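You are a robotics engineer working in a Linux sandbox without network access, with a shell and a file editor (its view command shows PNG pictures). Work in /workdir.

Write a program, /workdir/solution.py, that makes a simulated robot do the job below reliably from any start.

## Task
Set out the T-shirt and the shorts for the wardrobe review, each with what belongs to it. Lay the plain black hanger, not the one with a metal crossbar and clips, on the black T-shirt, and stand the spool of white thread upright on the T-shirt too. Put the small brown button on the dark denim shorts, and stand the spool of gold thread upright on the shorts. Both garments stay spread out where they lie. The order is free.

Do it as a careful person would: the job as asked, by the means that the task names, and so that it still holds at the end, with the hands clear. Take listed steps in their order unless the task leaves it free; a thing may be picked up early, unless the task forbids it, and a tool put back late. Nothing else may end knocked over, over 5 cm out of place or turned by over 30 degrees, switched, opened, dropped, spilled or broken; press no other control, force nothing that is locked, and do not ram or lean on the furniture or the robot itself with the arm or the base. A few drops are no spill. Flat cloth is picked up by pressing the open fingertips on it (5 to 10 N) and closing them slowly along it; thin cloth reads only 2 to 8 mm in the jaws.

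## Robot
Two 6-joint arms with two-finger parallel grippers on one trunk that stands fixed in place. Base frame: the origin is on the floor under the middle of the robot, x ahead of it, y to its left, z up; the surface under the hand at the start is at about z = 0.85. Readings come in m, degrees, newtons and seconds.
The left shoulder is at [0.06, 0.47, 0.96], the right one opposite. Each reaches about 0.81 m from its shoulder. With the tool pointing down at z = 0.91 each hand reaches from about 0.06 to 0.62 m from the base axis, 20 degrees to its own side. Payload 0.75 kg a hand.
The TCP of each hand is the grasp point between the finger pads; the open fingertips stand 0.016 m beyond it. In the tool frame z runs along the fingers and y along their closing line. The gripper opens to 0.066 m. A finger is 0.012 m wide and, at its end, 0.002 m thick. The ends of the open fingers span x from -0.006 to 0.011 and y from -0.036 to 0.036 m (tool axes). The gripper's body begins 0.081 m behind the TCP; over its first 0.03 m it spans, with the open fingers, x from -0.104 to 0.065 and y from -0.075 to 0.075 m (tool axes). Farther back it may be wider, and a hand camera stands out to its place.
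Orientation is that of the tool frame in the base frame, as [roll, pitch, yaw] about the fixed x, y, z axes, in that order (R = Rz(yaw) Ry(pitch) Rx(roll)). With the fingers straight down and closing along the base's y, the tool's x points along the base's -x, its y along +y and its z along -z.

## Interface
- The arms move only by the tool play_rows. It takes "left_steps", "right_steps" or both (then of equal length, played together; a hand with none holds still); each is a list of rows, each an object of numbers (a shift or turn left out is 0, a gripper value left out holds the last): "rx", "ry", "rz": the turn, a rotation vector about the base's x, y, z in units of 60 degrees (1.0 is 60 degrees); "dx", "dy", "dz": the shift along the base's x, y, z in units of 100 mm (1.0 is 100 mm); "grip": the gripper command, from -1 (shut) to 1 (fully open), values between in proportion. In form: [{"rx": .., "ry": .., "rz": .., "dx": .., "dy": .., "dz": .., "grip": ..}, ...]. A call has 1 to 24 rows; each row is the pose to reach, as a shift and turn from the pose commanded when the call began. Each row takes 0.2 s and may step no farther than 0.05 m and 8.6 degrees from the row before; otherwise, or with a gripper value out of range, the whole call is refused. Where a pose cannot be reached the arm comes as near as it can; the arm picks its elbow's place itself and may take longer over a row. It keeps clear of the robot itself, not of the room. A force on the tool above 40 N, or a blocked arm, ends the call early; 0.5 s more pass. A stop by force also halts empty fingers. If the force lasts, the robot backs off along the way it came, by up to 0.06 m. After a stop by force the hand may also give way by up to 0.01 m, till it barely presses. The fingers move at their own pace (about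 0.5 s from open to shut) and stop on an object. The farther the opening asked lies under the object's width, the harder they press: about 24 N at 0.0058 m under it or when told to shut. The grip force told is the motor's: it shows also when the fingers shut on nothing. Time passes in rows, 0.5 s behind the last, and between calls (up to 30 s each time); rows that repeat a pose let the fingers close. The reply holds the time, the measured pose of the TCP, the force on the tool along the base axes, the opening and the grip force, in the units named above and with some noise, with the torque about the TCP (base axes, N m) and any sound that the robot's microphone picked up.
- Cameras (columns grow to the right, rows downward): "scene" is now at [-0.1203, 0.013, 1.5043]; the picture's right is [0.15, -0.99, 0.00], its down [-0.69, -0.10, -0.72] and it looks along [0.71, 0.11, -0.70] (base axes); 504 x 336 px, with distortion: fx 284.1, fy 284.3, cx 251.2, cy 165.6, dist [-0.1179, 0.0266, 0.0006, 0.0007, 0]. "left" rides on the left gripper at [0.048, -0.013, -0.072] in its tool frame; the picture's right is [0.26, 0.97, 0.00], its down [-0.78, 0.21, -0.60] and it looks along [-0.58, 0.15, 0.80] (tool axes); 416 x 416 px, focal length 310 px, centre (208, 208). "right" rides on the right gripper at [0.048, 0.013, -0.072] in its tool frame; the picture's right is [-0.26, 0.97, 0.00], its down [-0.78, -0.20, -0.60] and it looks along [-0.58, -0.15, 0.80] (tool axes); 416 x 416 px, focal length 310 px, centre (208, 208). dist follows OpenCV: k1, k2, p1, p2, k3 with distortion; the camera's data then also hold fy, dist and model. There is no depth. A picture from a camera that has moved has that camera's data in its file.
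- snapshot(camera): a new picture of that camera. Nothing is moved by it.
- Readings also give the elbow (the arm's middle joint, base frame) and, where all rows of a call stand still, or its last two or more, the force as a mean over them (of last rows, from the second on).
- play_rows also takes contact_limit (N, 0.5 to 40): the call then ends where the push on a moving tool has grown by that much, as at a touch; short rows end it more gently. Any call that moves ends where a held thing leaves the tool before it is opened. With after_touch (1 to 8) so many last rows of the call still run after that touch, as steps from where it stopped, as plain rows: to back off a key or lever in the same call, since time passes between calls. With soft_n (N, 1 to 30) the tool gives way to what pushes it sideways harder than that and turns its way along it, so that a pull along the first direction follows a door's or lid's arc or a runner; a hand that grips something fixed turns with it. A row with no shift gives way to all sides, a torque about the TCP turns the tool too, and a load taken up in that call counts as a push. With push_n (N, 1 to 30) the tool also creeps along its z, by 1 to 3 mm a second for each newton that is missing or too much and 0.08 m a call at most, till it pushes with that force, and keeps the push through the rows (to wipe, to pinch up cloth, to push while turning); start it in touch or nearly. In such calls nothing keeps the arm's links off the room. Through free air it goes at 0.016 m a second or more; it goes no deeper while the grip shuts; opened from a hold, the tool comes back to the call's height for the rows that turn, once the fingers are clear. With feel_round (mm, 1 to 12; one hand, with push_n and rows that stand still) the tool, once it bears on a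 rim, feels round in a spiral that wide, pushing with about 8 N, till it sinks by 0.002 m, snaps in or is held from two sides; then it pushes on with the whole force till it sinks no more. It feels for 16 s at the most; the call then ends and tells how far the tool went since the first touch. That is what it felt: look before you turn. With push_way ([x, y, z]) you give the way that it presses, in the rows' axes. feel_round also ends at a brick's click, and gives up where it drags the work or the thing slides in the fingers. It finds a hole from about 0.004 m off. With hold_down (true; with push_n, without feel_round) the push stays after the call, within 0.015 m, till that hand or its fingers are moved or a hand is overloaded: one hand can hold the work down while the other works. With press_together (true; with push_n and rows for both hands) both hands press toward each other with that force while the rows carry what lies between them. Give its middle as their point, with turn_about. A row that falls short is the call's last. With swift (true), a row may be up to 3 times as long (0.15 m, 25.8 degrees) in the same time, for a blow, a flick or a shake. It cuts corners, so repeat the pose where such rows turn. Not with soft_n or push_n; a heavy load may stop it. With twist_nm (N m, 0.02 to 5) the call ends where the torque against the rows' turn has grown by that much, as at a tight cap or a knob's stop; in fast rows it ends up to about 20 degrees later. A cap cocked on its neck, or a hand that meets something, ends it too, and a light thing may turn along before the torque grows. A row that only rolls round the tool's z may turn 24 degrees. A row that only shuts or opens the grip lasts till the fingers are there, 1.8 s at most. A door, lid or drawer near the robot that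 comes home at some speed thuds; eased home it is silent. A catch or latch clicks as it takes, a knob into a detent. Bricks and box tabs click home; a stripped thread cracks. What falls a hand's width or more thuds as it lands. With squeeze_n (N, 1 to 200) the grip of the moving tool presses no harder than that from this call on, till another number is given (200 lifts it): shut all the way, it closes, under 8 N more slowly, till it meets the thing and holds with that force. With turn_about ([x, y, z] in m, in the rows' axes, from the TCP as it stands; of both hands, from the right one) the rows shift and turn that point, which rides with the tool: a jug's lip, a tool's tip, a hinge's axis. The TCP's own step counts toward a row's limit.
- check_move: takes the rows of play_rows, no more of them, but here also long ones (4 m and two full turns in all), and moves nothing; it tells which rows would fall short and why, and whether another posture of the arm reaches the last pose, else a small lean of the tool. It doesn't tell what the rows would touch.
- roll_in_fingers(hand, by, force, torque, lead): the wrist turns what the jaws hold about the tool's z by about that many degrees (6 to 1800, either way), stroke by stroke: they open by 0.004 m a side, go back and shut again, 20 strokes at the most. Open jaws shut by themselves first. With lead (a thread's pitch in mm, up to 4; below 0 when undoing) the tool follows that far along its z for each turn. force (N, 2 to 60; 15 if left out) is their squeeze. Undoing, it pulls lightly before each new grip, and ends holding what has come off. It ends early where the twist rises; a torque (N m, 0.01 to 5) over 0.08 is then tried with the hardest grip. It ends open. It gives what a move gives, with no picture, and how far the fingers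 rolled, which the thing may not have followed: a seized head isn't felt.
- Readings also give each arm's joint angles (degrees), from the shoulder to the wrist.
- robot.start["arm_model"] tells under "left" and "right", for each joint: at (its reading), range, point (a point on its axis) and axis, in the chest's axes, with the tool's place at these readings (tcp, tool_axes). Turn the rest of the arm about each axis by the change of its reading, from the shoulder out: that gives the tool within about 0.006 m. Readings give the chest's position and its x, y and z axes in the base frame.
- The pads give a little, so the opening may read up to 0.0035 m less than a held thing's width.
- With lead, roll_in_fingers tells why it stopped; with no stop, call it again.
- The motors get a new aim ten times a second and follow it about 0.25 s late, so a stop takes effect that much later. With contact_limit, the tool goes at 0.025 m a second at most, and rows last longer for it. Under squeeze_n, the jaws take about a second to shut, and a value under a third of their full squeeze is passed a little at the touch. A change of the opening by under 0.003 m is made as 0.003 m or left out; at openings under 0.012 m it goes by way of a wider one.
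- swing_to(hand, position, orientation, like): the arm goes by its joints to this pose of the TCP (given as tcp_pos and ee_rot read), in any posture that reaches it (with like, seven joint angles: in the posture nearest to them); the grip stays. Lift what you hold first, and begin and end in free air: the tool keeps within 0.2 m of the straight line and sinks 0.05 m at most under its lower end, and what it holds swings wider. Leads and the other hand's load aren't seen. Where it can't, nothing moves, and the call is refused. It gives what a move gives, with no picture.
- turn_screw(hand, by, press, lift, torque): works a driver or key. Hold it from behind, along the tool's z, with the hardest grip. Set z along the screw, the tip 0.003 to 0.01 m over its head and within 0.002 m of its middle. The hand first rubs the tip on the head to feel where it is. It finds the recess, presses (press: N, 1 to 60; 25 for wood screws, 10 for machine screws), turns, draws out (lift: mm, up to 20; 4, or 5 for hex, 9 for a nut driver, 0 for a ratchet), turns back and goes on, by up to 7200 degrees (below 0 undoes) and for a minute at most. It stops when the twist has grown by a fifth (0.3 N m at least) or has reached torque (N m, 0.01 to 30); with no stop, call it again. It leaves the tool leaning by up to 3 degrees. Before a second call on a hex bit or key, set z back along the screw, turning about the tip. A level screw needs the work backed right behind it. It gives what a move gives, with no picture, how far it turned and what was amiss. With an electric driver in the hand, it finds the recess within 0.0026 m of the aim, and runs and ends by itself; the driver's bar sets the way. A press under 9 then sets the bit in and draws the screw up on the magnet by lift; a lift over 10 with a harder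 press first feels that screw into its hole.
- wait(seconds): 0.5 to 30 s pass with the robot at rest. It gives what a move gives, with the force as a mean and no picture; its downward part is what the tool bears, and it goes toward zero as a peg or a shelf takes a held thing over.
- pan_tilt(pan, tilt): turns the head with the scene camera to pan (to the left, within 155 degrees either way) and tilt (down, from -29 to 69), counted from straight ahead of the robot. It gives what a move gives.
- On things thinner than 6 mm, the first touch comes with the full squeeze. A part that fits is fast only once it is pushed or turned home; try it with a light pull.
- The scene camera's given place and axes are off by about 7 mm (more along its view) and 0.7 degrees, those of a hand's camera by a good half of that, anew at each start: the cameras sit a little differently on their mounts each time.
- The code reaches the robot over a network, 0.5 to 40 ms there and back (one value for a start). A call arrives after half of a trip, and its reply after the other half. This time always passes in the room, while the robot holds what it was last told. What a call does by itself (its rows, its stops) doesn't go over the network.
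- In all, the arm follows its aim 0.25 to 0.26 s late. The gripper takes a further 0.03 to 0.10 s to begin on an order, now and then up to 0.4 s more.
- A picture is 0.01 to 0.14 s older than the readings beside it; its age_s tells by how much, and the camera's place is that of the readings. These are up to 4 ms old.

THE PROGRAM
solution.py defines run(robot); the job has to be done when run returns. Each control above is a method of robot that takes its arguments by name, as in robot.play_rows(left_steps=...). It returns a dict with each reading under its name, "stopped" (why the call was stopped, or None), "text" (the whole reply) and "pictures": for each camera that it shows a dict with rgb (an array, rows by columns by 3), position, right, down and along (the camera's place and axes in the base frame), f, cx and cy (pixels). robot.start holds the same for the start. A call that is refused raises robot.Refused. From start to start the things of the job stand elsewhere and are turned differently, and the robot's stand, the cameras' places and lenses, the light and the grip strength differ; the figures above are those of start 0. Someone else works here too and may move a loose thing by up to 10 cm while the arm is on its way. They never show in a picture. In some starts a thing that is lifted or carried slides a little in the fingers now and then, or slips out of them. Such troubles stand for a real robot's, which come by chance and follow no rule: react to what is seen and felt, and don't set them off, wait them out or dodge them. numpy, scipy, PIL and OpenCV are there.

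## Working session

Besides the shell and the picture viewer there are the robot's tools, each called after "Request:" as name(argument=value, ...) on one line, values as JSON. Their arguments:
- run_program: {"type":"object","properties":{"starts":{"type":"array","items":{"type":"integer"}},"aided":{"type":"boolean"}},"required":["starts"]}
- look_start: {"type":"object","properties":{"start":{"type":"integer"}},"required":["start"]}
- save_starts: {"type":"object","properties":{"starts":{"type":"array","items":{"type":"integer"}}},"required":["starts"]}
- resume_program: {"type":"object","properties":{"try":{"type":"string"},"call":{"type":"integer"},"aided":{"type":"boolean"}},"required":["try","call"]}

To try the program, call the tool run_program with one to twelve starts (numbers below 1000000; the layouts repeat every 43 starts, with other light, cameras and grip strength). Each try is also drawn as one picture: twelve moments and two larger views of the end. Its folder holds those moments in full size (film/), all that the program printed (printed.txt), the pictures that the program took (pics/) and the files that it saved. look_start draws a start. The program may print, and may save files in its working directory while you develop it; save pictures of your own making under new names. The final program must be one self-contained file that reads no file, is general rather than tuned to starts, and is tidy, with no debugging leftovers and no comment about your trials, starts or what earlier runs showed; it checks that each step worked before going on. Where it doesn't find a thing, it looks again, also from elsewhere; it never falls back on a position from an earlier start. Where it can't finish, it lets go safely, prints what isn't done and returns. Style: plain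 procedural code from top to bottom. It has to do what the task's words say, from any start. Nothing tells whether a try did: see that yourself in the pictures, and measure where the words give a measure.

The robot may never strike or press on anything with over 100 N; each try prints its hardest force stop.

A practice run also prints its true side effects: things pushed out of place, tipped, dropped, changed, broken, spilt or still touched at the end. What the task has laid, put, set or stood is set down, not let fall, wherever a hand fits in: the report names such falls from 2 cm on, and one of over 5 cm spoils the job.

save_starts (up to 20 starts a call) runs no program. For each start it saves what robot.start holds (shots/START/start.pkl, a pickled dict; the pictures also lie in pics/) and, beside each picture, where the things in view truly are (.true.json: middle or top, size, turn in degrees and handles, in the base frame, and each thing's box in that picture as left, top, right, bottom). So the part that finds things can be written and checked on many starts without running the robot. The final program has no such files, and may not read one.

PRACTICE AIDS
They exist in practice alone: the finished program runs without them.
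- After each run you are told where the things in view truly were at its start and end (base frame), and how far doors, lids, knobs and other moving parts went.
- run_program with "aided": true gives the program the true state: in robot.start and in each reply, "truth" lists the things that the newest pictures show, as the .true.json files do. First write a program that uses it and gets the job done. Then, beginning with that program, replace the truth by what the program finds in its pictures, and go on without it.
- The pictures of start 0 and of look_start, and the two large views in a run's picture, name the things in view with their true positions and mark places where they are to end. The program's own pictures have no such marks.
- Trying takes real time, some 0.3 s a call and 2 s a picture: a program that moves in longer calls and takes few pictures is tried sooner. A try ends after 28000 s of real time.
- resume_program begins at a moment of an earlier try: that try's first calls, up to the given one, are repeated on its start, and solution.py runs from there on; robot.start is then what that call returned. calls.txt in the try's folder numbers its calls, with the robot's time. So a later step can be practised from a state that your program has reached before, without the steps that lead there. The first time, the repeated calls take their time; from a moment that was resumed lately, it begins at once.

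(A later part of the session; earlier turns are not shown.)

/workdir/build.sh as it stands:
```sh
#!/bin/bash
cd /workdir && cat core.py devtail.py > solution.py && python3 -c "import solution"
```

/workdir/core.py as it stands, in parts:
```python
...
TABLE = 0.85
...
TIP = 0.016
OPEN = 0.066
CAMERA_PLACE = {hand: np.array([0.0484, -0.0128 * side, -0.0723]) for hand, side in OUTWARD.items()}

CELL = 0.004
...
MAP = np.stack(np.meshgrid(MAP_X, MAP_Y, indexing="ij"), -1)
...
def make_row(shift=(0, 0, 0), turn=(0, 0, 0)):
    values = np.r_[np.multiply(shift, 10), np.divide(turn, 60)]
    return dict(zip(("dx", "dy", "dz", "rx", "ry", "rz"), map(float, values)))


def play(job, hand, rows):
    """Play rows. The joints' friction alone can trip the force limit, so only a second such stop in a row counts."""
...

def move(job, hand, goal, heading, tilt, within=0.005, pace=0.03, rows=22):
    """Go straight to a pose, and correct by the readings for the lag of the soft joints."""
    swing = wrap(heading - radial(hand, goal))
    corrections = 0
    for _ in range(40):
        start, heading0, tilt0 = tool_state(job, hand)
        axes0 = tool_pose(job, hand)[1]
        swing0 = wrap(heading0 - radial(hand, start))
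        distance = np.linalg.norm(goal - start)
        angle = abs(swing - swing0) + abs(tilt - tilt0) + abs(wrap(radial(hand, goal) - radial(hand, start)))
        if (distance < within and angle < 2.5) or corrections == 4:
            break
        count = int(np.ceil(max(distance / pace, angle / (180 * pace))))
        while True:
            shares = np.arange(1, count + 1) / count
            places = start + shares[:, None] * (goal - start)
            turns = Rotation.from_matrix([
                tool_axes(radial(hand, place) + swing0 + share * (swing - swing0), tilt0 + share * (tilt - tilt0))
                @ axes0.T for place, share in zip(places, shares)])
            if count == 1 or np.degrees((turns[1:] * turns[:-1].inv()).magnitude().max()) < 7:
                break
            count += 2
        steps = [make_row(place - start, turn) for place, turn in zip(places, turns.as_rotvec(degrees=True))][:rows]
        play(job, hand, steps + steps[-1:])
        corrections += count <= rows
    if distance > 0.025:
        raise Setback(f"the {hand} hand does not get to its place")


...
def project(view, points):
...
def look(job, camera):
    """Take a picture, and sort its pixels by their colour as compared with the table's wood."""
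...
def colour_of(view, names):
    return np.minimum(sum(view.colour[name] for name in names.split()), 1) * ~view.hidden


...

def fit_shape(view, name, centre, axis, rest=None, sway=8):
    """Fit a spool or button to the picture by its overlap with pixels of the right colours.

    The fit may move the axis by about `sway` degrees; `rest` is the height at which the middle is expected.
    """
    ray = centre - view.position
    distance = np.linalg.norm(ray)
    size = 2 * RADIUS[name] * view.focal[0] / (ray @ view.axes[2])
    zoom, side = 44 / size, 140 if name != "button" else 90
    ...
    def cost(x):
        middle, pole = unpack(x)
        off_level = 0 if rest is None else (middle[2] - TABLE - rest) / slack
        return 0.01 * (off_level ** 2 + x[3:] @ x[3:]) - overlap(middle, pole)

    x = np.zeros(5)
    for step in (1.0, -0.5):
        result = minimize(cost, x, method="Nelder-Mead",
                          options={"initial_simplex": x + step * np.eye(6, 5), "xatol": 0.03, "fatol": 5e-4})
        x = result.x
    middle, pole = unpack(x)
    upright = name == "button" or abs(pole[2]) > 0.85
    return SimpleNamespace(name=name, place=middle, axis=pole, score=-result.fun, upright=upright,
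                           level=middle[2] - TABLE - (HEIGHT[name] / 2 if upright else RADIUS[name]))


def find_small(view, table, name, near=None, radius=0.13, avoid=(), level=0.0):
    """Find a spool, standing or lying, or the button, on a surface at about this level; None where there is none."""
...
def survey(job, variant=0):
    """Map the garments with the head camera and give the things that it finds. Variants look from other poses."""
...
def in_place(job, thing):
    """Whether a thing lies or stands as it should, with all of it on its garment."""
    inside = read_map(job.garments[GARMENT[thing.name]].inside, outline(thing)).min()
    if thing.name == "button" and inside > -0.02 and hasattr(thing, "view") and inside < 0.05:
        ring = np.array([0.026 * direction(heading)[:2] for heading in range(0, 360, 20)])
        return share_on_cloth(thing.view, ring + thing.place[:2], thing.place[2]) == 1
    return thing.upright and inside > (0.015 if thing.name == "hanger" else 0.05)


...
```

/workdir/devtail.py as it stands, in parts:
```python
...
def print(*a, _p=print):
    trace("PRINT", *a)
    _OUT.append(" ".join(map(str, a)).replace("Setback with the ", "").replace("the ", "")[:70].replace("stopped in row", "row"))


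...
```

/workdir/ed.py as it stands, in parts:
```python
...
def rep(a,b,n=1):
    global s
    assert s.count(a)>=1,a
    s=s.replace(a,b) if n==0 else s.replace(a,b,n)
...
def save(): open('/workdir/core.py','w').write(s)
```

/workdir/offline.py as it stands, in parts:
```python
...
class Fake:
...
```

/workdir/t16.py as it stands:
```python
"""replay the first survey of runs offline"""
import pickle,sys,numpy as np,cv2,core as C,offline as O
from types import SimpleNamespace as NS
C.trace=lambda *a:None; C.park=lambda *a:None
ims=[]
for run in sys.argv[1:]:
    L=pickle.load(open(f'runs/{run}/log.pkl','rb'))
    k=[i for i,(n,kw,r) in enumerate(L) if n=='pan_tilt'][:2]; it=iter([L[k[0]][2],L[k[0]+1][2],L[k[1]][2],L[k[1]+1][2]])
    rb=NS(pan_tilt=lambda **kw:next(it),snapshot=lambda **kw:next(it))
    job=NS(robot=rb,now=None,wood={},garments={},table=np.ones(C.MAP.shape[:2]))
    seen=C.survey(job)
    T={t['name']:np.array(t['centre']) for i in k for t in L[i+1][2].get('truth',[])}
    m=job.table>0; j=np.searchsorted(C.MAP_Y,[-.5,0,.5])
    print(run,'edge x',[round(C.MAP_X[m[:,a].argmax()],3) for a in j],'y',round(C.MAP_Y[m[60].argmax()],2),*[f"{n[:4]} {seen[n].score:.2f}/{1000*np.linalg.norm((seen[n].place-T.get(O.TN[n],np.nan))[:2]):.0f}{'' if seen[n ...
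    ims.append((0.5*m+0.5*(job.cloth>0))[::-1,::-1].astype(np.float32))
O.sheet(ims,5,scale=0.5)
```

View /workdir/tmp/a.png

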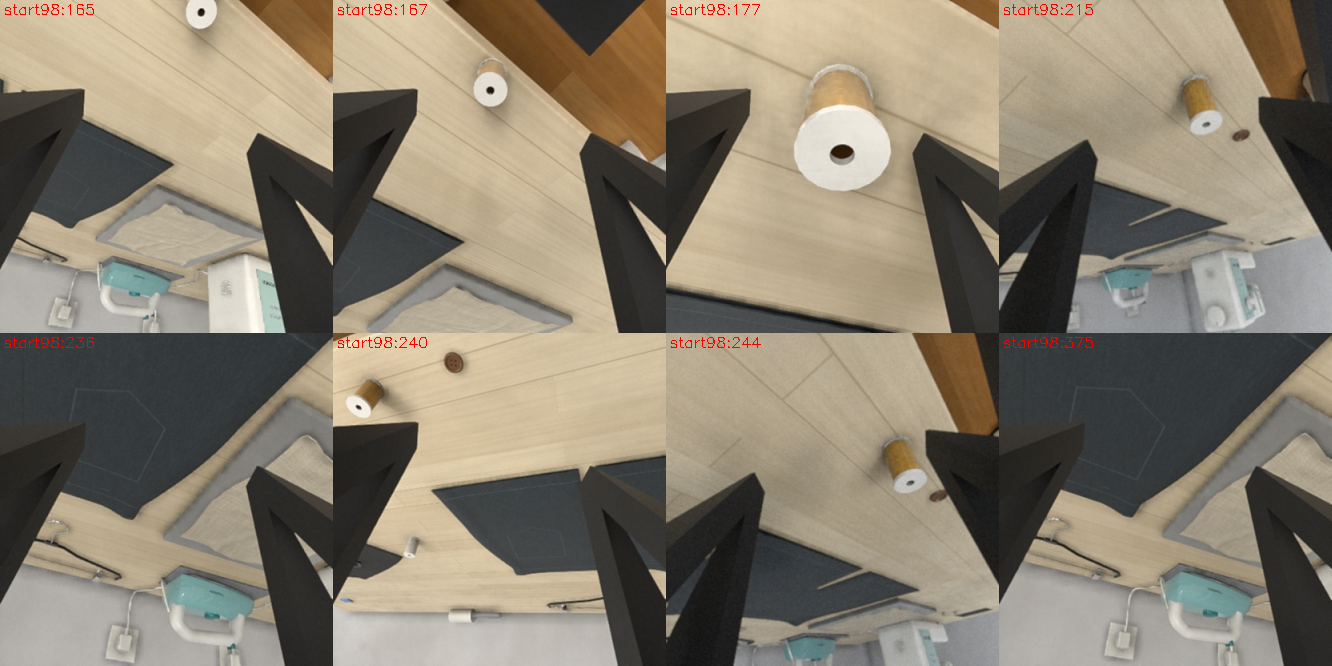

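```bash
cd /workdir && ls runs | tr '\n' ' ' | cut -c1-2500; nproc; cat > t17.py <<'EOF'
"""gold share around white fits: on the true white spool and on the gold spool"""
import pickle,sys,numpy as np,cv2,core as C,offline as O
from types import SimpleNamespace as NS
from multiprocessing import Pool
C.park=lambda *a:None
def start(run):
    L=pickle.load(open(f'runs/{run}/log.pkl','rb'))
    k=[i for i,(n,kw,r) in enumerate(L) if n=='pan_tilt'][:2]; it=iter([L[k[0]][2],L[k[0]+1][2],L[k[1]][2],L[k[1]+1][2]])
    job=NS(robot=NS(pan_tilt=lambda **kw:next(it),snapshot=lambda **kw:next(it)),now=None,wood={},garments={},table=np.ones(C.MAP.shape[:2]),things={},
           mount={h:NS(lit=0,offset=np.zeros(3),quality=0) for h in C.SHOULDER})
    C.survey(job); job.robot=O.Fake()
    return L,job,k[1]+2
def views(run):
    L,job,k=start(run)
    for i,(n,kw,r) in enumerate(L):
        if n!='snapshot': job.now=r; continue
        if i<k: continue
        job.robot.r=r
        yield i,C.look(job,kw['camera']),r['pictures'][kw['camera']]['rgb'],{t['name']:t for t in r.get('truth',[])},job
def share(view,f,k):
    size=2*0.013*view.focal[0]/((f.place-view.position)@view.axes[2])
    disc=np.linalg.norm(view.pixels-C.project(view,f.place),axis=-1)<k*size
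    return C.colour_of(view,'gold')[disc].sum()/(np.pi*size*size/4)
def one(run):
    out=[]
    for i,v,rgb,T,job in views(run):
        if v.camera=='scene' or job.now[v.camera+'_width']<.06: continue
        for n in('white spool','gold spool'):
            t=T.get(O.TN[n])
            if not t: continue
            p=np.array(t['centre'])
            if np.linalg.norm(p-v.position)>.36: continue
            f=C.find_small(v,job.table,'white spool',p,0.035)
            if f and np.linalg.norm(f.place-p)<.05: out.append((run,i,n,f.score,share(v,f,.9),share(v,f,1.2)))
    return out
if __name__=='__main__':
    R=sum(Pool(8).map(one,sys.argv[1:]),[])
    pickle.dump(R,open('tmp/t17.pkl','wb'))
    for n in('white spool','gold spool'):
        A=np.array([r[3:] for r in R if r[2]==n]); print(n,len(A)); print(np.percentile(A,[0,2,10,50,90,98,100],axis=0).round(3).T)
    print([ (r[0],r[1],round(r[3],2),round(r[4],3)) for r in sorted(R,key=lambda r:-r[4]) if r[2]=='white spool'][:8])
    print([ (r[0],r[1],round(r[3],2),round(r[4],3)) for r in sorted(R,key=lambda r:r[4]) if r[2]=='gold spool'][:8])
EOF
time OMP_NUM_THREADS=1 python t17.py $(ls runs | grep -E '^02[3-7]_')
```

```text
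002_start1 003_start0 004_start0 005_start1 005_start11 005_start2 005_start4 005_start7 005_start8 006_start0 007_start0 008_start0 009_start1 009_start10 009_start2 009_start8 010_start1 010_start10 010_start3 010_start5 010_start6 010_start8 011_start6 012_start6 013_start6 014_start1 014_start3 014_start6 014_start8 015_start1 015_start3 015_start5 015_start8 016_start3 017_start3 018_start3 019_start3 020_start1 020_start3 020_start5 021_start1 021_start5 021_start6 021_start8 022_start3 023_start3 024_start43 024_start45 024_start47 024_start50 024_start52 024_start53 024_start54 024_start55 024_start56 024_start57 025_start12 025_start50 025_start55 026_start12 026_start58 026_start59 026_start60 026_start61 026_start62 027_start98 
2
white spool 172
[[0.795 0.835 0.918 0.958 0.973 0.977 0.979]
 [0.    0.    0.    0.    0.001 0.006 0.01 ]
 [0.    0.    0.    0.    0.003 0.011 0.019]]
gold spool 92
[[0.646 0.72  0.763 0.86  0.903 0.931 0.965]
 [0.023 0.098 0.22  0.371 0.571 0.605 0.625]
 [0.042 0.13  0.237 0.416 0.693 0.822 0.907]]
[('026_start12', 348, np.float64(0.92), np.float64(0.01)), ('026_start12', 346, np.float64(0.91), np.float64(0.009)), ('023_start3', 111, np.float64(0.93), np.float64(0.009)), ('024_start52', 122, np.float64(0.97), np.float64(0.007)), ('025_start12', 475, np.float64(0.97), np.float64(0.005)), ('025_start12', 477, np.float64(0.98), np.float64(0.005)), ('025_start12', 473, np.float64(0.96), np.float64(0.005)), ('025_start55', 190, np.float64(0.98), np.float64(0.004))]
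[('027_start98', 165, np.float64(0.96), np.float64(0.023)), ('027_start98', 21, np.float64(0.95), np.float64(0.027)), ('027_start98', 240, np.float64(0.65), np.float64(0.114)), ('025_start50', 150, np.float64(0.92), np.float64(0.146)), ('024_start50', 141, np.float64(0.91), np.float64(0.158)), ('026_start62', 146, np.float64(0.84), np.float64(0.176)), ('026_start59', 170, np.float64(0.86), np.float64(0.209)), ('024_start53', 153, np.float64(0.91), np.float64(0.212))]
real	3m18.624s
user	6m8.131s
sys	0m2.717s
```

```bash
cd /workdir && cp core.py tmp/core_v5.py && cat ed.py && python - <<'EOF'
from ed import *
rep('''def fit_shape(view, name, centre, axis, rest=None, sway=8):''','''def gold_beside(view, place, size):
    """How much gold shows round a place, counted in spool ends: from above, only this tells the two spools apart."""
    disc = np.linalg.norm(view.pixels - project(view, place), axis=-1) < 0.9 * size
    return colour_of(view, "gold")[disc].sum() / (np.pi * size ** 2 / 4)


def fit_shape(view, name, centre, axis, rest, sway=8):''')
rep('''        off_level = 0 if rest is None else (middle[2] - TABLE - rest) / slack
''','''        off_level = (middle[2] - TABLE - rest) / slack
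''')
rep('''    return SimpleNamespace(name=name, place=middle, axis=pole, score=-result.fun, upright=upright,
''','''    score = -result.fun - (1.5 * gold_beside(view, middle, size) if name == "white spool" else 0)
    return SimpleNamespace(name=name, place=middle, axis=pole, score=score, upright=upright,
''')
save()
EOF
grep -n "fit_shape(" core.py; time OMP_NUM_THREADS=1 python t16.py $(ls runs | grep -E '^02[4-7]_')
```

```text
s=open('/workdir/core.py').read()
def rep(a,b,n=1):
    global s
    assert s.count(a)>=1,a
    s=s.replace(a,b) if n==0 else s.replace(a,b,n)
def between(a,b,new):
    global s
    i=s.index(a); j=s.index(b,i) if b else len(s)
    s=s[:i]+new+s[j:]
def save(): open('/workdir/core.py','w').write(s)
408:def fit_shape(view, name, centre, axis, rest, sway=8):
486:    fits = [fit_shape(view, name, to_level(view, pixel, half), UP, half) for pixel in pixels]
488:        fits.append(fit_shape(view, name, at_height(near, half), UP, half))
492:        lying = max((fit_shape(view, name, start, direction(heading), level + RADIUS[name], 12)
024_start43 edge x [np.float64(0.208), np.float64(0.192), np.float64(0.2)] y -0.82 hang 0.96/12 whit 0.82/16 gold 0.79/17 butt 0.77/14
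024_start45 edge x [np.float64(0.188), np.float64(0.168), np.float64(0.188)] y -0.89 hang 0.95/17 whit 0.81/27 gold 0.80/13 butt 0.75/13
024_start47 edge x [np.float64(0.208), np.float64(0.184), np.float64(0.208)] y -0.93 hang 0.96/15 whit 0.83/15 gold 0.80/17 butt 0.73/11
024_start50 edge x [np.float64(0.208), np.float64(0.2), np.float64(0.216)] y -0.82 hang 0.96/12 whit 0.82/7 gold 0.81/18 butt 0.70/18
024_start52 edge x [np.float64(0.204), np.float64(0.184), np.float64(0.196)] y -0.81 hang 0.96/5 whit 0.83/7 gold 0.79/5 butt 0.74/8
024_start53 edge x [np.float64(0.212), np.float64(0.188), np.float64(0.208)] y -0.92 hang 0.96/19 whit 0.80/23 gold 0.81/16 butt 0.77/14
024_start54 edge x [np.float64(0.188), np.float64(0.164), np.float64(0.18)] y -0.9 hang 0.88/29 whit 0.81/30 gold 0.79/26 butt 0.65/26
024_start55 edge x [np.float64(0.196), np.float64(0.172), np.float64(0.184)] y -0.75 hang 0.92/16 whit 0.84/16 gold 0.78/14 butt 0.75/12
024_start56 edge x [np.float64(0.2), np.float64(0.18), np.float64(0.2)] y -0.91 hang 0.96/7 whit 0.81/14 gold 0.79/17 butt 0.72/15
024_start57 edge x [np.float64(0.212), np.float64(0.192), np.float64(0.208)] y -0.88 hang 0.96/14 whit 0.82/17 gold 0.79/14 butt 0.77/14
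025_start12 edge x [np.float64(0.208), np.float64(0.2), np.float64(0.212)] y -0.77 hang 0.96/11 whit 0.84/8 gold 0.79/14 butt 0.77/14
025_start50 edge x [np.float64(0.208), np.float64(0.2), np.float64(0.216)] y -0.82 hang 0.96/12 whit 0.82/7 gold 0.81/18 butt 0.69/18
025_start55 edge x [np.float64(0.196), np.float64(0.172), np.float64(0.184)] y -0.75 hang 0.92/16 whit 0.84/16 gold 0.78/14 butt 0.76/12
026_start12 edge x [np.float64(0.208), np.float64(0.196), np.float64(0.208)] y -0.78 hang 0.96/11 whit 0.84/13 gold 0.79/14 butt 0.78/14
026_start58 edge x [np.float64(0.208), np.float64(0.184), np.float64(0.204)] y -0.91 hang 0.96/18 whit 0.81/17 gold 0.80/14 butt 0.68/12
026_start59 edge x [np.float64(0.204), np.float64(0.188), np.float64(0.208)] y -0.92 hang 0.96/8 whit 0.78/13 gold 0.75/12 butt 0.68/10
026_start60 edge x [np.float64(0.204), np.float64(0.18), np.float64(0.196)] y -0.91 hang 0.96/3 whit 0.80/5 gold 0.79/12 butt 0.75/11
026_start61 edge x [np.float64(0.212), np.float64(0.192), np.float64(0.208)] y -0.94 hang 0.96/18 whit 0.79/21 gold 0.79/14 butt 0.74/14
026_start62 edge x [np.float64(0.216), np.float64(0.2), np.float64(0.216)] y -0.92 hang 0.92/27 whit 0.80/30 gold 0.77/26 butt 0.69/24
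027_start98 edge x [np.float64(0.212), np.float64(0.184), np.float64(0.192)] y -0.75 hang 0.96/22 whit 0.80/22 gold 0.81/22 butt 0.68/17
real	1m38.342s
user	1m33.856s
sys	0m1.279s
```

```bash
cd /workdir && ./build.sh; sed -n 80,120p devtail.py; tail -3 solution.py
```

```text
    finally:
        _print(" | ".join(f"{t} x{_OUT.count(t)}" for t in dict.fromkeys(_OUT)))
        _pickle.dump(_LOG, open("log.pkl", "wb"))
        open("trace.txt", "w").write("\n".join(_TXT) + "\n")
        _print(" | ".join(f"{t} x{_OUT.count(t)}" for t in dict.fromkeys(_OUT)))
        _pickle.dump(_LOG, open("log.pkl", "wb"))
        open("trace.txt", "w").write("\n".join(_TXT) + "\n")
```

Request:
run_program(starts=[86,87,89,92,94,96,97,99,101,103])

```text
start 86: the program ran to its end; ended at 287 s after 205 calls; force stops 0; side effects: none; picture: runs/028_start86/film.png
truly, at the start (base frame, m): T-shirt hanger middle [0.466, -0.01, 0.854], turned -90.0 degrees; black T-shirt middle [0.548, -0.47, 0.852], its own corners (two of the hem, then the upper outer ends) [[0.26, -0.235, 0.852], [0.26, -0.705, 0.852], [0.728, -0.78, 0.851], [0.728, -0.161, 0.851]], the middle of its top edge [0.812, -0.47, 0.852], 100% lying open; thread spool middle [0.661, -0.1, 0.871], turned -115.0 degrees; button middle [0.398, 0.468, 0.852], turned -8.0 degrees; denim shorts middle [0.649, 0.35, 0.853], its own corners (two of the hem, then the upper outer ends) [[0.463, 0.613, 0.852], [0.463, 0.087, 0.852], [0.837, 0.151, 0.855], [0.837, 0.548, 0.859]], the middle of its top edge [0.837, 0.35, 0.852], 100% lying open; gold topstitching thread middle [0.414, 0.403, 0.871], turned -113.0 degrees
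truly, at the end (base frame, m): T-shirt hanger middle [0.575, -0.5, 0.858], turned -142.0 degrees; black T-shirt middle [0.548, -0.47, 0.852], its own corners (two of the hem, then the upper outer ends) [[0.26, -0.235, 0.852], [0.26, -0.705, 0.852], [0.728, -0.78, 0.851], [0.728, -0.161, 0.851]], the middle of its top edge [0.812, -0.47, 0.852], 100% lying open; thread spool middle [0.415, -0.356, 0.875], turned -131.0 degrees; button middle [0.564, 0.261, 0.857], turned -29.0 degrees; denim shorts middle [0.649, 0.35, 0.853], its own corners (two of the hem, then the upper outer ends) [[0.463, 0.613, 0.852], [0.463, 0.087, 0.852], [0.837, 0.15, 0.853], [0.837, 0.549, 0.857]], the middle of its top edge [0.837, 0.35, 0.852], 100% lying open; gold topstitching thread middle [0.607, 0.452, 0.876], turned -107.0 degrees
Done. x1

start 87: the program ran to its end; ended at 271 s after 198 calls; force stops 0; side effects: none; picture: runs/028_start87/film.png
truly, at the start (base frame, m): T-shirt hanger middle [0.466, -0.01, 0.854], turned -90.0 degrees; black T-shirt middle [0.548, -0.47, 0.852], its own corners (two of the hem, then the upper outer ends) [[0.26, -0.235, 0.852], [0.26, -0.705, 0.852], [0.728, -0.78, 0.851], [0.728, -0.161, 0.851]], the middle of its top edge [0.812, -0.47, 0.852], 100% lying open; thread spool middle [0.658, -0.055, 0.871], turned -38.0 degrees; button middle [0.418, 0.287, 0.852], turned -98.0 degrees; denim shorts middle [0.649, 0.35, 0.853], its own corners (two of the hem, then the upper outer ends) [[0.463, 0.613, 0.852], [0.463, 0.087, 0.852], [0.837, 0.151, 0.855], [0.837, 0.548, 0.859]], the middle of its top edge [0.837, 0.35, 0.852], 100% lying open; gold topstitching thread middle [0.259, 0.459, 0.871], turned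 5.0 degrees
truly, at the end (base frame, m): T-shirt hanger middle [0.586, -0.48, 0.858], turned -149.0 degrees; black T-shirt middle [0.548, -0.47, 0.852], its own corners (two of the hem, then the upper outer ends) [[0.26, -0.235, 0.852], [0.26, -0.705, 0.852], [0.728, -0.78, 0.851], [0.728, -0.161, 0.851]], the middle of its top edge [0.812, -0.47, 0.852], 100% lying open; thread spool middle [0.378, -0.338, 0.875], turned -53.0 degrees; button middle [0.571, 0.263, 0.857], turned -92.0 degrees; denim shorts middle [0.649, 0.35, 0.853], its own corners (two of the hem, then the upper outer ends) [[0.463, 0.613, 0.852], [0.463, 0.087, 0.852], [0.837, 0.15, 0.853], [0.837, 0.549, 0.857]], the middle of its top edge [0.837, 0.35, 0.852], 100% lying open; gold topstitching thread middle [0.608, 0.454, 0.876], turned 9.0 degrees
Done. x1

start 89: the program ran to its end; ended at 275 s after 199 calls; force stops 1, the hardest at 48 N; side effects: none; picture: runs/028_start89/film.png
truly, at the start (base frame, m): T-shirt hanger middle [0.466, -0.06, 0.854], turned -90.0 degrees; black T-shirt middle [0.548, -0.52, 0.852], its own corners (two of the hem, then the upper outer ends) [[0.26, -0.285, 0.852], [0.26, -0.755, 0.852], [0.727, -0.83, 0.851], [0.728, -0.211, 0.851]], the middle of its top edge [0.812, -0.52, 0.852], 100% lying open; thread spool middle [0.702, -0.116, 0.871], turned -119.0 degrees; button middle [0.298, 0.391, 0.852], turned -5.0 degrees; denim shorts middle [0.649, 0.3, 0.853], its own corners (two of the hem, then the upper outer ends) [[0.463, 0.563, 0.852], [0.463, 0.037, 0.852], [0.837, 0.101, 0.855], [0.837, 0.497, 0.859]], the middle of its top edge [0.838, 0.3, 0.852], 100% lying open; gold topstitching thread middle [0.378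, 0.396, 0.871], turned 100.0 degrees
truly, at the end (base frame, m): T-shirt hanger middle [0.592, -0.535, 0.858], turned -144.0 degrees; black T-shirt middle [0.548, -0.52, 0.852], its own corners (two of the hem, then the upper outer ends) [[0.26, -0.285, 0.852], [0.26, -0.755, 0.852], [0.727, -0.83, 0.851], [0.728, -0.211, 0.851]], the middle of its top edge [0.812, -0.52, 0.852], 100% lying open; thread spool middle [0.425, -0.402, 0.875], turned -138.0 degrees; button middle [0.548, 0.211, 0.857], turned -15.0 degrees; denim shorts middle [0.649, 0.3, 0.853], its own corners (two of the hem, then the upper outer ends) [[0.463, 0.563, 0.852], [0.463, 0.036, 0.852], [0.837, 0.1, 0.853], [0.837, 0.499, 0.857]], the middle of its top edge [0.838, 0.3, 0.852], 100% lying open; gold topstitching thread middle [0.608, 0.405, 0.876], turned 105.0 degrees
Done. x1

start 92: the program ran to its end; ended at 235 s after 160 calls; force stops 0; side effects: none; picture: runs/028_start92/film.png
truly, at the start (base frame, m): T-shirt hanger middle [0.466, -0.11, 0.854], turned -90.0 degrees; black T-shirt middle [0.548, -0.57, 0.852], its own corners (two of the hem, then the upper outer ends) [[0.26, -0.335, 0.852], [0.26, -0.805, 0.852], [0.727, -0.88, 0.851], [0.728, -0.261, 0.851]], the middle of its top edge [0.812, -0.57, 0.852], 100% lying open; thread spool middle [0.643, -0.168, 0.871], turned -57.0 degrees; button middle [0.352, 0.14, 0.852], turned -114.0 degrees; denim shorts middle [0.649, 0.25, 0.853], its own corners (two of the hem, then the upper outer ends) [[0.463, 0.513, 0.852], [0.463, -0.013, 0.852], [0.837, 0.051, 0.855], [0.837, 0.447, 0.859]], the middle of its top edge [0.838, 0.25, 0.852], 100% lying open; gold topstitching thread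 middle [0.328, 0.236, 0.871], turned -107.0 degrees
truly, at the end (base frame, m): T-shirt hanger middle [0.601, -0.589, 0.858], turned -143.0 degrees; black T-shirt middle [0.548, -0.57, 0.852], its own corners (two of the hem, then the upper outer ends) [[0.26, -0.335, 0.852], [0.26, -0.805, 0.852], [0.727, -0.88, 0.851], [0.728, -0.261, 0.851]], the middle of its top edge [0.812, -0.57, 0.852], 100% lying open; thread spool middle [0.404, -0.445, 0.875], turned -78.0 degrees; button middle [0.544, 0.202, 0.857], turned -99.0 degrees; denim shorts middle [0.649, 0.25, 0.853], its own corners (two of the hem, then the upper outer ends) [[0.463, 0.513, 0.852], [0.463, -0.014, 0.852], [0.837, 0.05, 0.853], [0.837, 0.449, 0.857]], the middle of its top edge [0.838, 0.25, 0.852], 100% lying open; gold topstitching thread middle [0.594, 0.368, 0.876], turned -82.0 degrees
Done. x1

start 94: the program ran to its end; ended at 311 s after 213 calls; force stops 0; side effects: none; picture: runs/028_start94/film.png
truly, at the start (base frame, m): T-shirt hanger middle [0.466, -0.01, 0.854], turned -90.0 degrees; black T-shirt middle [0.548, -0.47, 0.852], its own corners (two of the hem, then the upper outer ends) [[0.26, -0.235, 0.852], [0.26, -0.705, 0.852], [0.728, -0.78, 0.851], [0.728, -0.161, 0.851]], the middle of its top edge [0.812, -0.47, 0.852], 100% lying open; thread spool middle [0.635, 0.058, 0.871], turned 75.0 degrees; button middle [0.409, 0.386, 0.852], turned -48.0 degrees; denim shorts middle [0.649, 0.35, 0.853], its own corners (two of the hem, then the upper outer ends) [[0.463, 0.613, 0.852], [0.463, 0.087, 0.852], [0.837, 0.151, 0.855], [0.837, 0.548, 0.859]], the middle of its top edge [0.837, 0.35, 0.852], 100% lying open; gold topstitching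 thread middle [0.28, 0.323, 0.871], turned -5.0 degrees
truly, at the end (base frame, m): T-shirt hanger middle [0.589, -0.49, 0.858], turned -141.0 degrees; black T-shirt middle [0.548, -0.47, 0.852], its own corners (two of the hem, then the upper outer ends) [[0.26, -0.235, 0.852], [0.26, -0.705, 0.852], [0.728, -0.78, 0.851], [0.728, -0.161, 0.851]], the middle of its top edge [0.812, -0.47, 0.852], 100% lying open; thread spool middle [0.41, -0.352, 0.875], turned 36.0 degrees; button middle [0.578, 0.26, 0.857], turned -51.0 degrees; denim shorts middle [0.649, 0.35, 0.853], its own corners (two of the hem, then the upper outer ends) [[0.463, 0.613, 0.852], [0.463, 0.086, 0.852], [0.837, 0.15, 0.853], [0.837, 0.548, 0.857]], the middle of its top edge [0.837, 0.35, 0.852], 100% lying open; gold topstitching thread middle [0.611, 0.45, 0.876], turned 33.0 degrees
Done. x1

start 96: the program ran to its end; ended at 278 s after 198 calls; force stops 0; side effects: none; picture: runs/028_start96/film.png
truly, at the start (base frame, m): T-shirt hanger middle [0.466, -0.11, 0.854], turned -90.0 degrees; black T-shirt middle [0.548, -0.57, 0.852], its own corners (two of the hem, then the upper outer ends) [[0.26, -0.335, 0.852], [0.26, -0.805, 0.852], [0.728, -0.88, 0.851], [0.728, -0.261, 0.851]], the middle of its top edge [0.812, -0.57, 0.852], 100% lying open; thread spool middle [0.727, -0.099, 0.871], turned 57.0 degrees; button middle [0.319, 0.286, 0.852], turned 59.0 degrees; denim shorts middle [0.649, 0.25, 0.853], its own corners (two of the hem, then the upper outer ends) [[0.463, 0.513, 0.852], [0.463, -0.013, 0.852], [0.837, 0.051, 0.855], [0.837, 0.448, 0.859]], the middle of its top edge [0.837, 0.25, 0.852], 100% lying open; gold topstitching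 thread middle [0.314, 0.43, 0.871], turned -118.0 degrees
truly, at the end (base frame, m): T-shirt hanger middle [0.583, -0.583, 0.858], turned -144.0 degrees; black T-shirt middle [0.548, -0.57, 0.852], its own corners (two of the hem, then the upper outer ends) [[0.26, -0.335, 0.852], [0.26, -0.805, 0.852], [0.728, -0.88, 0.851], [0.728, -0.261, 0.851]], the middle of its top edge [0.812, -0.57, 0.852], 100% lying open; thread spool middle [0.414, -0.461, 0.875], turned 25.0 degrees; button middle [0.529, 0.178, 0.857], turned 64.0 degrees; denim shorts middle [0.649, 0.25, 0.853], its own corners (two of the hem, then the upper outer ends) [[0.463, 0.513, 0.852], [0.463, -0.013, 0.852], [0.837, 0.05, 0.853], [0.837, 0.449, 0.857]], the middle of its top edge [0.837, 0.25, 0.852], 100% lying open; gold topstitching thread middle [0.594, 0.341, 0.876], turned -121.0 degrees
Done. x1

start 97: the program ran to its end; ended at 243 s after 159 calls; force stops 0; side effects: none; picture: runs/028_start97/film.png
truly, at the start (base frame, m): T-shirt hanger middle [0.466, -0.11, 0.854], turned -90.0 degrees; black T-shirt middle [0.548, -0.57, 0.852], its own corners (two of the hem, then the upper outer ends) [[0.26, -0.335, 0.852], [0.26, -0.805, 0.852], [0.728, -0.88, 0.851], [0.728, -0.261, 0.851]], the middle of its top edge [0.812, -0.57, 0.852], 100% lying open; thread spool middle [0.64, -0.148, 0.871], turned 96.0 degrees; button middle [0.293, 0.255, 0.852], turned -40.0 degrees; denim shorts middle [0.649, 0.25, 0.853], its own corners (two of the hem, then the upper outer ends) [[0.463, 0.513, 0.852], [0.463, -0.013, 0.852], [0.837, 0.051, 0.855], [0.837, 0.448, 0.859]], the middle of its top edge [0.837, 0.25, 0.852], 100% lying open; gold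 topstitching thread middle [0.325, 0.413, 0.871], turned 142.0 degrees
truly, at the end (base frame, m): T-shirt hanger middle [0.581, -0.623, 0.858], turned -148.0 degrees; black T-shirt middle [0.548, -0.57, 0.852], its own corners (two of the hem, then the upper outer ends) [[0.26, -0.335, 0.852], [0.26, -0.805, 0.852], [0.728, -0.88, 0.851], [0.728, -0.261, 0.851]], the middle of its top edge [0.812, -0.57, 0.852], 100% lying open; thread spool middle [0.39, -0.484, 0.875], turned 64.0 degrees; button middle [0.523, 0.165, 0.857], turned -31.0 degrees; denim shorts middle [0.649, 0.25, 0.853], its own corners (two of the hem, then the upper outer ends) [[0.463, 0.514, 0.852], [0.462, -0.013, 0.852], [0.837, 0.051, 0.853], [0.837, 0.448, 0.857]], the middle of its top edge [0.837, 0.249, 0.852], 100% lying open; gold topstitching thread middle [0.596, 0.334, 0.876], turned 143.0 degrees
Done. x1

start 99: the program ran to its end; ended at 279 s after 208 calls; force stops 0; side effects: none; picture: runs/028_start99/film.png
truly, at the start (base frame, m): T-shirt hanger middle [0.466, -0.11, 0.854], turned -90.0 degrees; black T-shirt middle [0.548, -0.57, 0.852], its own corners (two of the hem, then the upper outer ends) [[0.26, -0.335, 0.852], [0.26, -0.805, 0.852], [0.728, -0.88, 0.851], [0.728, -0.261, 0.851]], the middle of its top edge [0.812, -0.57, 0.852], 100% lying open; thread spool middle [0.648, -0.107, 0.871], turned 110.0 degrees; button middle [0.373, 0.234, 0.852], turned 0.0 degrees; denim shorts middle [0.649, 0.25, 0.853], its own corners (two of the hem, then the upper outer ends) [[0.463, 0.513, 0.852], [0.463, -0.013, 0.852], [0.837, 0.051, 0.855], [0.837, 0.448, 0.859]], the middle of its top edge [0.837, 0.25, 0.852], 100% lying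 open; gold topstitching thread middle [0.424, 0.431, 0.871], turned 19.0 degrees
truly, at the end (base frame, m): T-shirt hanger middle [0.588, -0.614, 0.858], turned -147.0 degrees; black T-shirt middle [0.547, -0.569, 0.852], its own corners (two of the hem, then the upper outer ends) [[0.259, -0.335, 0.852], [0.26, -0.804, 0.852], [0.726, -0.878, 0.851], [0.728, -0.261, 0.851]], the middle of its top edge [0.811, -0.569, 0.852], 100% lying open; thread spool middle [0.44, -0.463, 0.875], turned 80.0 degrees; button middle [0.533, 0.194, 0.857], turned 9.0 degrees; denim shorts middle [0.649, 0.25, 0.853], its own corners (two of the hem, then the upper outer ends) [[0.463, 0.514, 0.852], [0.463, -0.013, 0.852], [0.837, 0.05, 0.853], [0.837, 0.449, 0.857]], the middle of its top edge [0.837, 0.25, 0.852], 100% lying open; gold topstitching thread middle [0.597, 0.357, 0.876], turned 14.0 degrees
Done. x1

start 101: the program ran to its end; ended at 290 s after 219 calls; force stops 0; side effects: none; picture: runs/028_start101/film.png
truly, at the start (base frame, m): T-shirt hanger middle [0.466, -0.11, 0.854], turned -90.0 degrees; black T-shirt middle [0.548, -0.57, 0.852], its own corners (two of the hem, then the upper outer ends) [[0.26, -0.335, 0.852], [0.26, -0.805, 0.852], [0.728, -0.88, 0.851], [0.728, -0.261, 0.851]], the middle of its top edge [0.812, -0.57, 0.852], 100% lying open; thread spool middle [0.714, -0.214, 0.871], turned 16.0 degrees; button middle [0.383, 0.287, 0.852], turned -78.0 degrees; denim shorts middle [0.649, 0.25, 0.853], its own corners (two of the hem, then the upper outer ends) [[0.463, 0.513, 0.852], [0.463, -0.013, 0.852], [0.837, 0.051, 0.855], [0.837, 0.448, 0.859]], the middle of its top edge [0.837, 0.25, 0.852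], 100% lying open; gold topstitching thread middle [0.285, 0.393, 0.871], turned 25.0 degrees
truly, at the end (base frame, m): T-shirt hanger middle [0.582, -0.612, 0.858], turned -147.0 degrees; black T-shirt middle [0.548, -0.57, 0.852], its own corners (two of the hem, then the upper outer ends) [[0.26, -0.335, 0.852], [0.26, -0.805, 0.852], [0.728, -0.88, 0.851], [0.728, -0.261, 0.851]], the middle of its top edge [0.812, -0.57, 0.852], 100% lying open; thread spool middle [0.405, -0.461, 0.875], turned -4.0 degrees; button middle [0.532, 0.176, 0.857], turned -84.0 degrees; denim shorts middle [0.649, 0.25, 0.853], its own corners (two of the hem, then the upper outer ends) [[0.463, 0.513, 0.852], [0.463, -0.013, 0.852], [0.837, 0.05, 0.853], [0.837, 0.449, 0.857]], the middle of its top edge [0.837, 0.25, 0.852], 100% lying open; gold topstitching thread middle [0.597, 0.355, 0.876], turned 33.0 degrees
gold spool: gold spool is not where it was x1 | Done. x1

start 103: the program ran to its end; ended at 229 s after 154 calls; force stops 0; side effects: none; picture: runs/028_start103/film.png
truly, at the start (base frame, m): T-shirt hanger middle [0.466, -0.11, 0.854], turned -90.0 degrees; black T-shirt middle [0.548, -0.57, 0.852], its own corners (two of the hem, then the upper outer ends) [[0.26, -0.335, 0.852], [0.26, -0.805, 0.852], [0.728, -0.88, 0.851], [0.728, -0.261, 0.851]], the middle of its top edge [0.812, -0.57, 0.852], 100% lying open; thread spool middle [0.634, -0.165, 0.871], turned -64.0 degrees; button middle [0.299, 0.326, 0.852], turned -168.0 degrees; denim shorts middle [0.649, 0.25, 0.853], its own corners (two of the hem, then the upper outer ends) [[0.463, 0.513, 0.852], [0.463, -0.013, 0.852], [0.837, 0.051, 0.855], [0.837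, 0.448, 0.859]], the middle of its top edge [0.837, 0.25, 0.852], 100% lying open; gold topstitching thread middle [0.406, 0.45, 0.871], turned 130.0 degrees
truly, at the end (base frame, m): T-shirt hanger middle [0.591, -0.621, 0.858], turned -147.0 degrees; black T-shirt middle [0.548, -0.57, 0.852], its own corners (two of the hem, then the upper outer ends) [[0.26, -0.335, 0.852], [0.26, -0.805, 0.852], [0.728, -0.88, 0.851], [0.728, -0.261, 0.851]], the middle of its top edge [0.812, -0.57, 0.852], 100% lying open; thread spool middle [0.425, -0.472, 0.875], turned -97.0 degrees; button middle [0.544, 0.203, 0.857], turned -168.0 degrees; denim shorts middle [0.649, 0.25, 0.853], its own corners (two of the hem, then the upper outer ends) [[0.463, 0.514, 0.852], [0.463, -0.013, 0.852], [0.837, 0.05, 0.853], [0.837, 0.449, 0.857]], the middle of its top edge [0.837, 0.25, 0.852], 100% lying open; gold topstitching thread middle [0.595, 0.356, 0.876], turned 121.0 degrees
Done. x1
```

View /workdir/runs/028_start97/film.png

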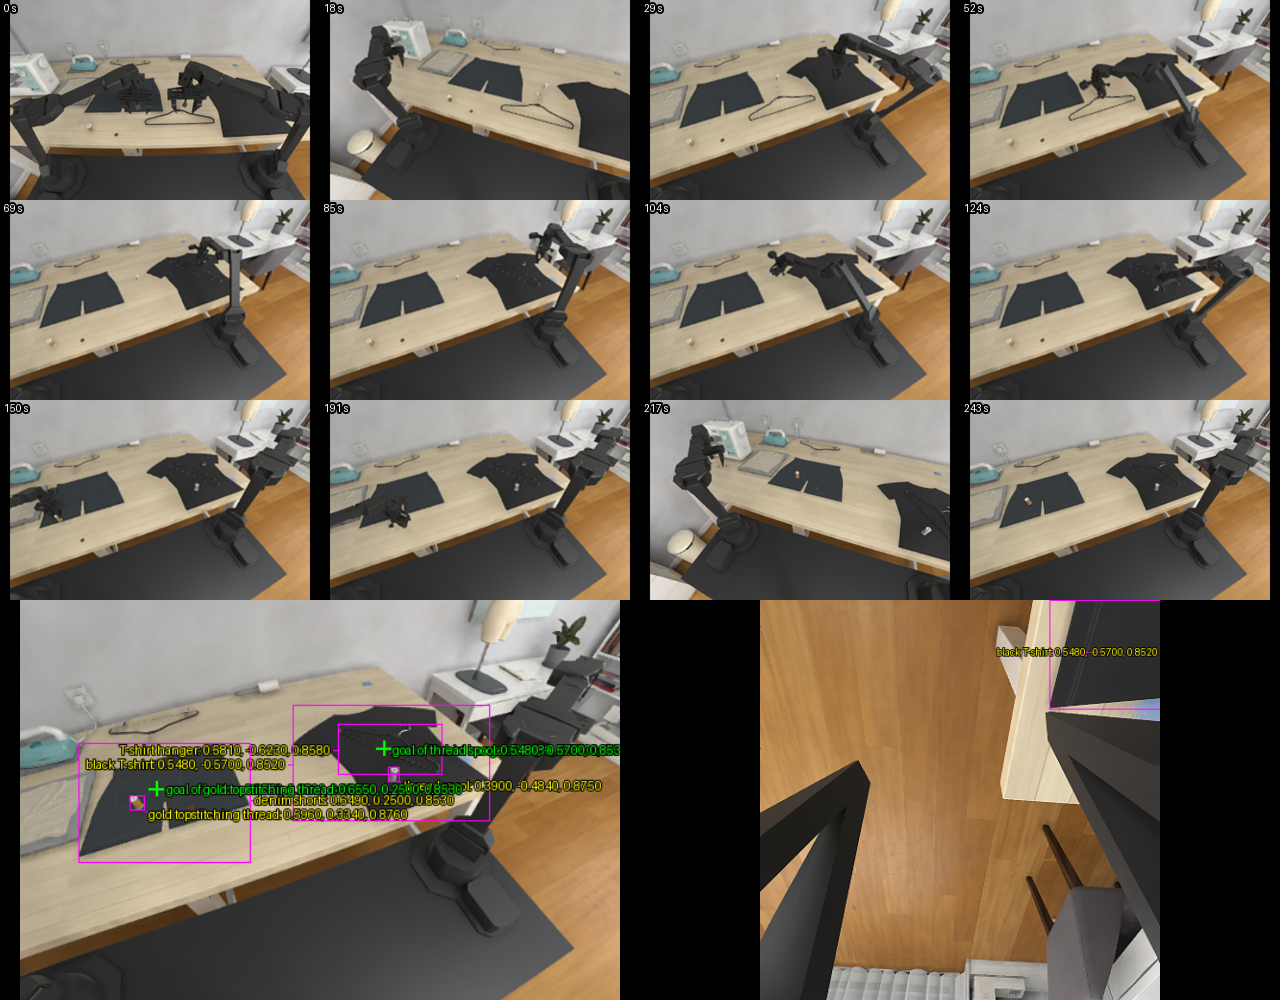

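```bash
cd /workdir && python - <<'EOF'
from ed import *
rep('''def move(job, hand, goal, heading, tilt, within=0.005, pace=0.03, rows=22):''','''def move(job, hand, goal, heading, tilt, within=0.005, pace=0.03):''')
rep('''        steps = [make_row(place - start, turn) for place, turn in zip(places, turns.as_rotvec(degrees=True))][:rows]
        play(job, hand, steps + steps[-1:])
        corrections += count <= rows
''','''        rows = [make_row(place - start, turn) for place, turn in zip(places, turns.as_rotvec(degrees=True))][:MAX_ROWS]
        play(job, hand, rows + rows[-1:])
        corrections += count <= MAX_ROWS
''')
rep('''OPEN = 0.066
''','''OPEN = 0.066
MAX_ROWS = 22
''')
rep('''    if thing.name == "button" and inside > -0.02 and hasattr(thing, "view") and inside < 0.05:''','''    if thing.name == "button" and -0.02 < inside < 0.05 and hasattr(thing, "view"):''')
save()
EOF
grep -n "rows=" core.py | grep -v set_opening; awk 'length>120' core.py | wc -l; python -m pyflakes core.py 2>&1 | head; python - <<'EOF'
import ast,re
src=open('/workdir/core.py').read(); t=ast.parse(src)
names=[n.name for n in t.body if isinstance(n,(ast.FunctionDef,ast.ClassDef))]+[x.id for n in t.body if isinstance(n,ast.Assign) for tg in n.targets for x in ast.walk(tg) if isinstance(x,ast.Name)]+[a.asname or a.name for n in t.body if isinstance(n,(ast.Import,ast.ImportFrom)) for a in n.names]
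print([n for n in names if len(re.findall(r'\b'+n+r'\b',src))<2])
for f in ast.walk(t):
    if isinstance(f,ast.FunctionDef):
        loads={x.id for x in ast.walk(f) if isinstance(x,ast.Name) and isinstance(x.ctx,ast.Load)}
        st={x.id for x in ast.walk(f) if isinstance(x,ast.Name) and isinstance(x.ctx,ast.Store)}|{a.arg for a in f.args.args}
        u=st-loads-{'_'}
        if u: print(f.name,u)
EOF
cp core.py solution.py; grep -nE "open\(|pickle|truth|trace" solution.py; md5sum solution.py
```

```text
0
python3.13: No module named pyflakes
['run']
93ed7689abcc8c6d3896c10e5826a13b  solution.py
```

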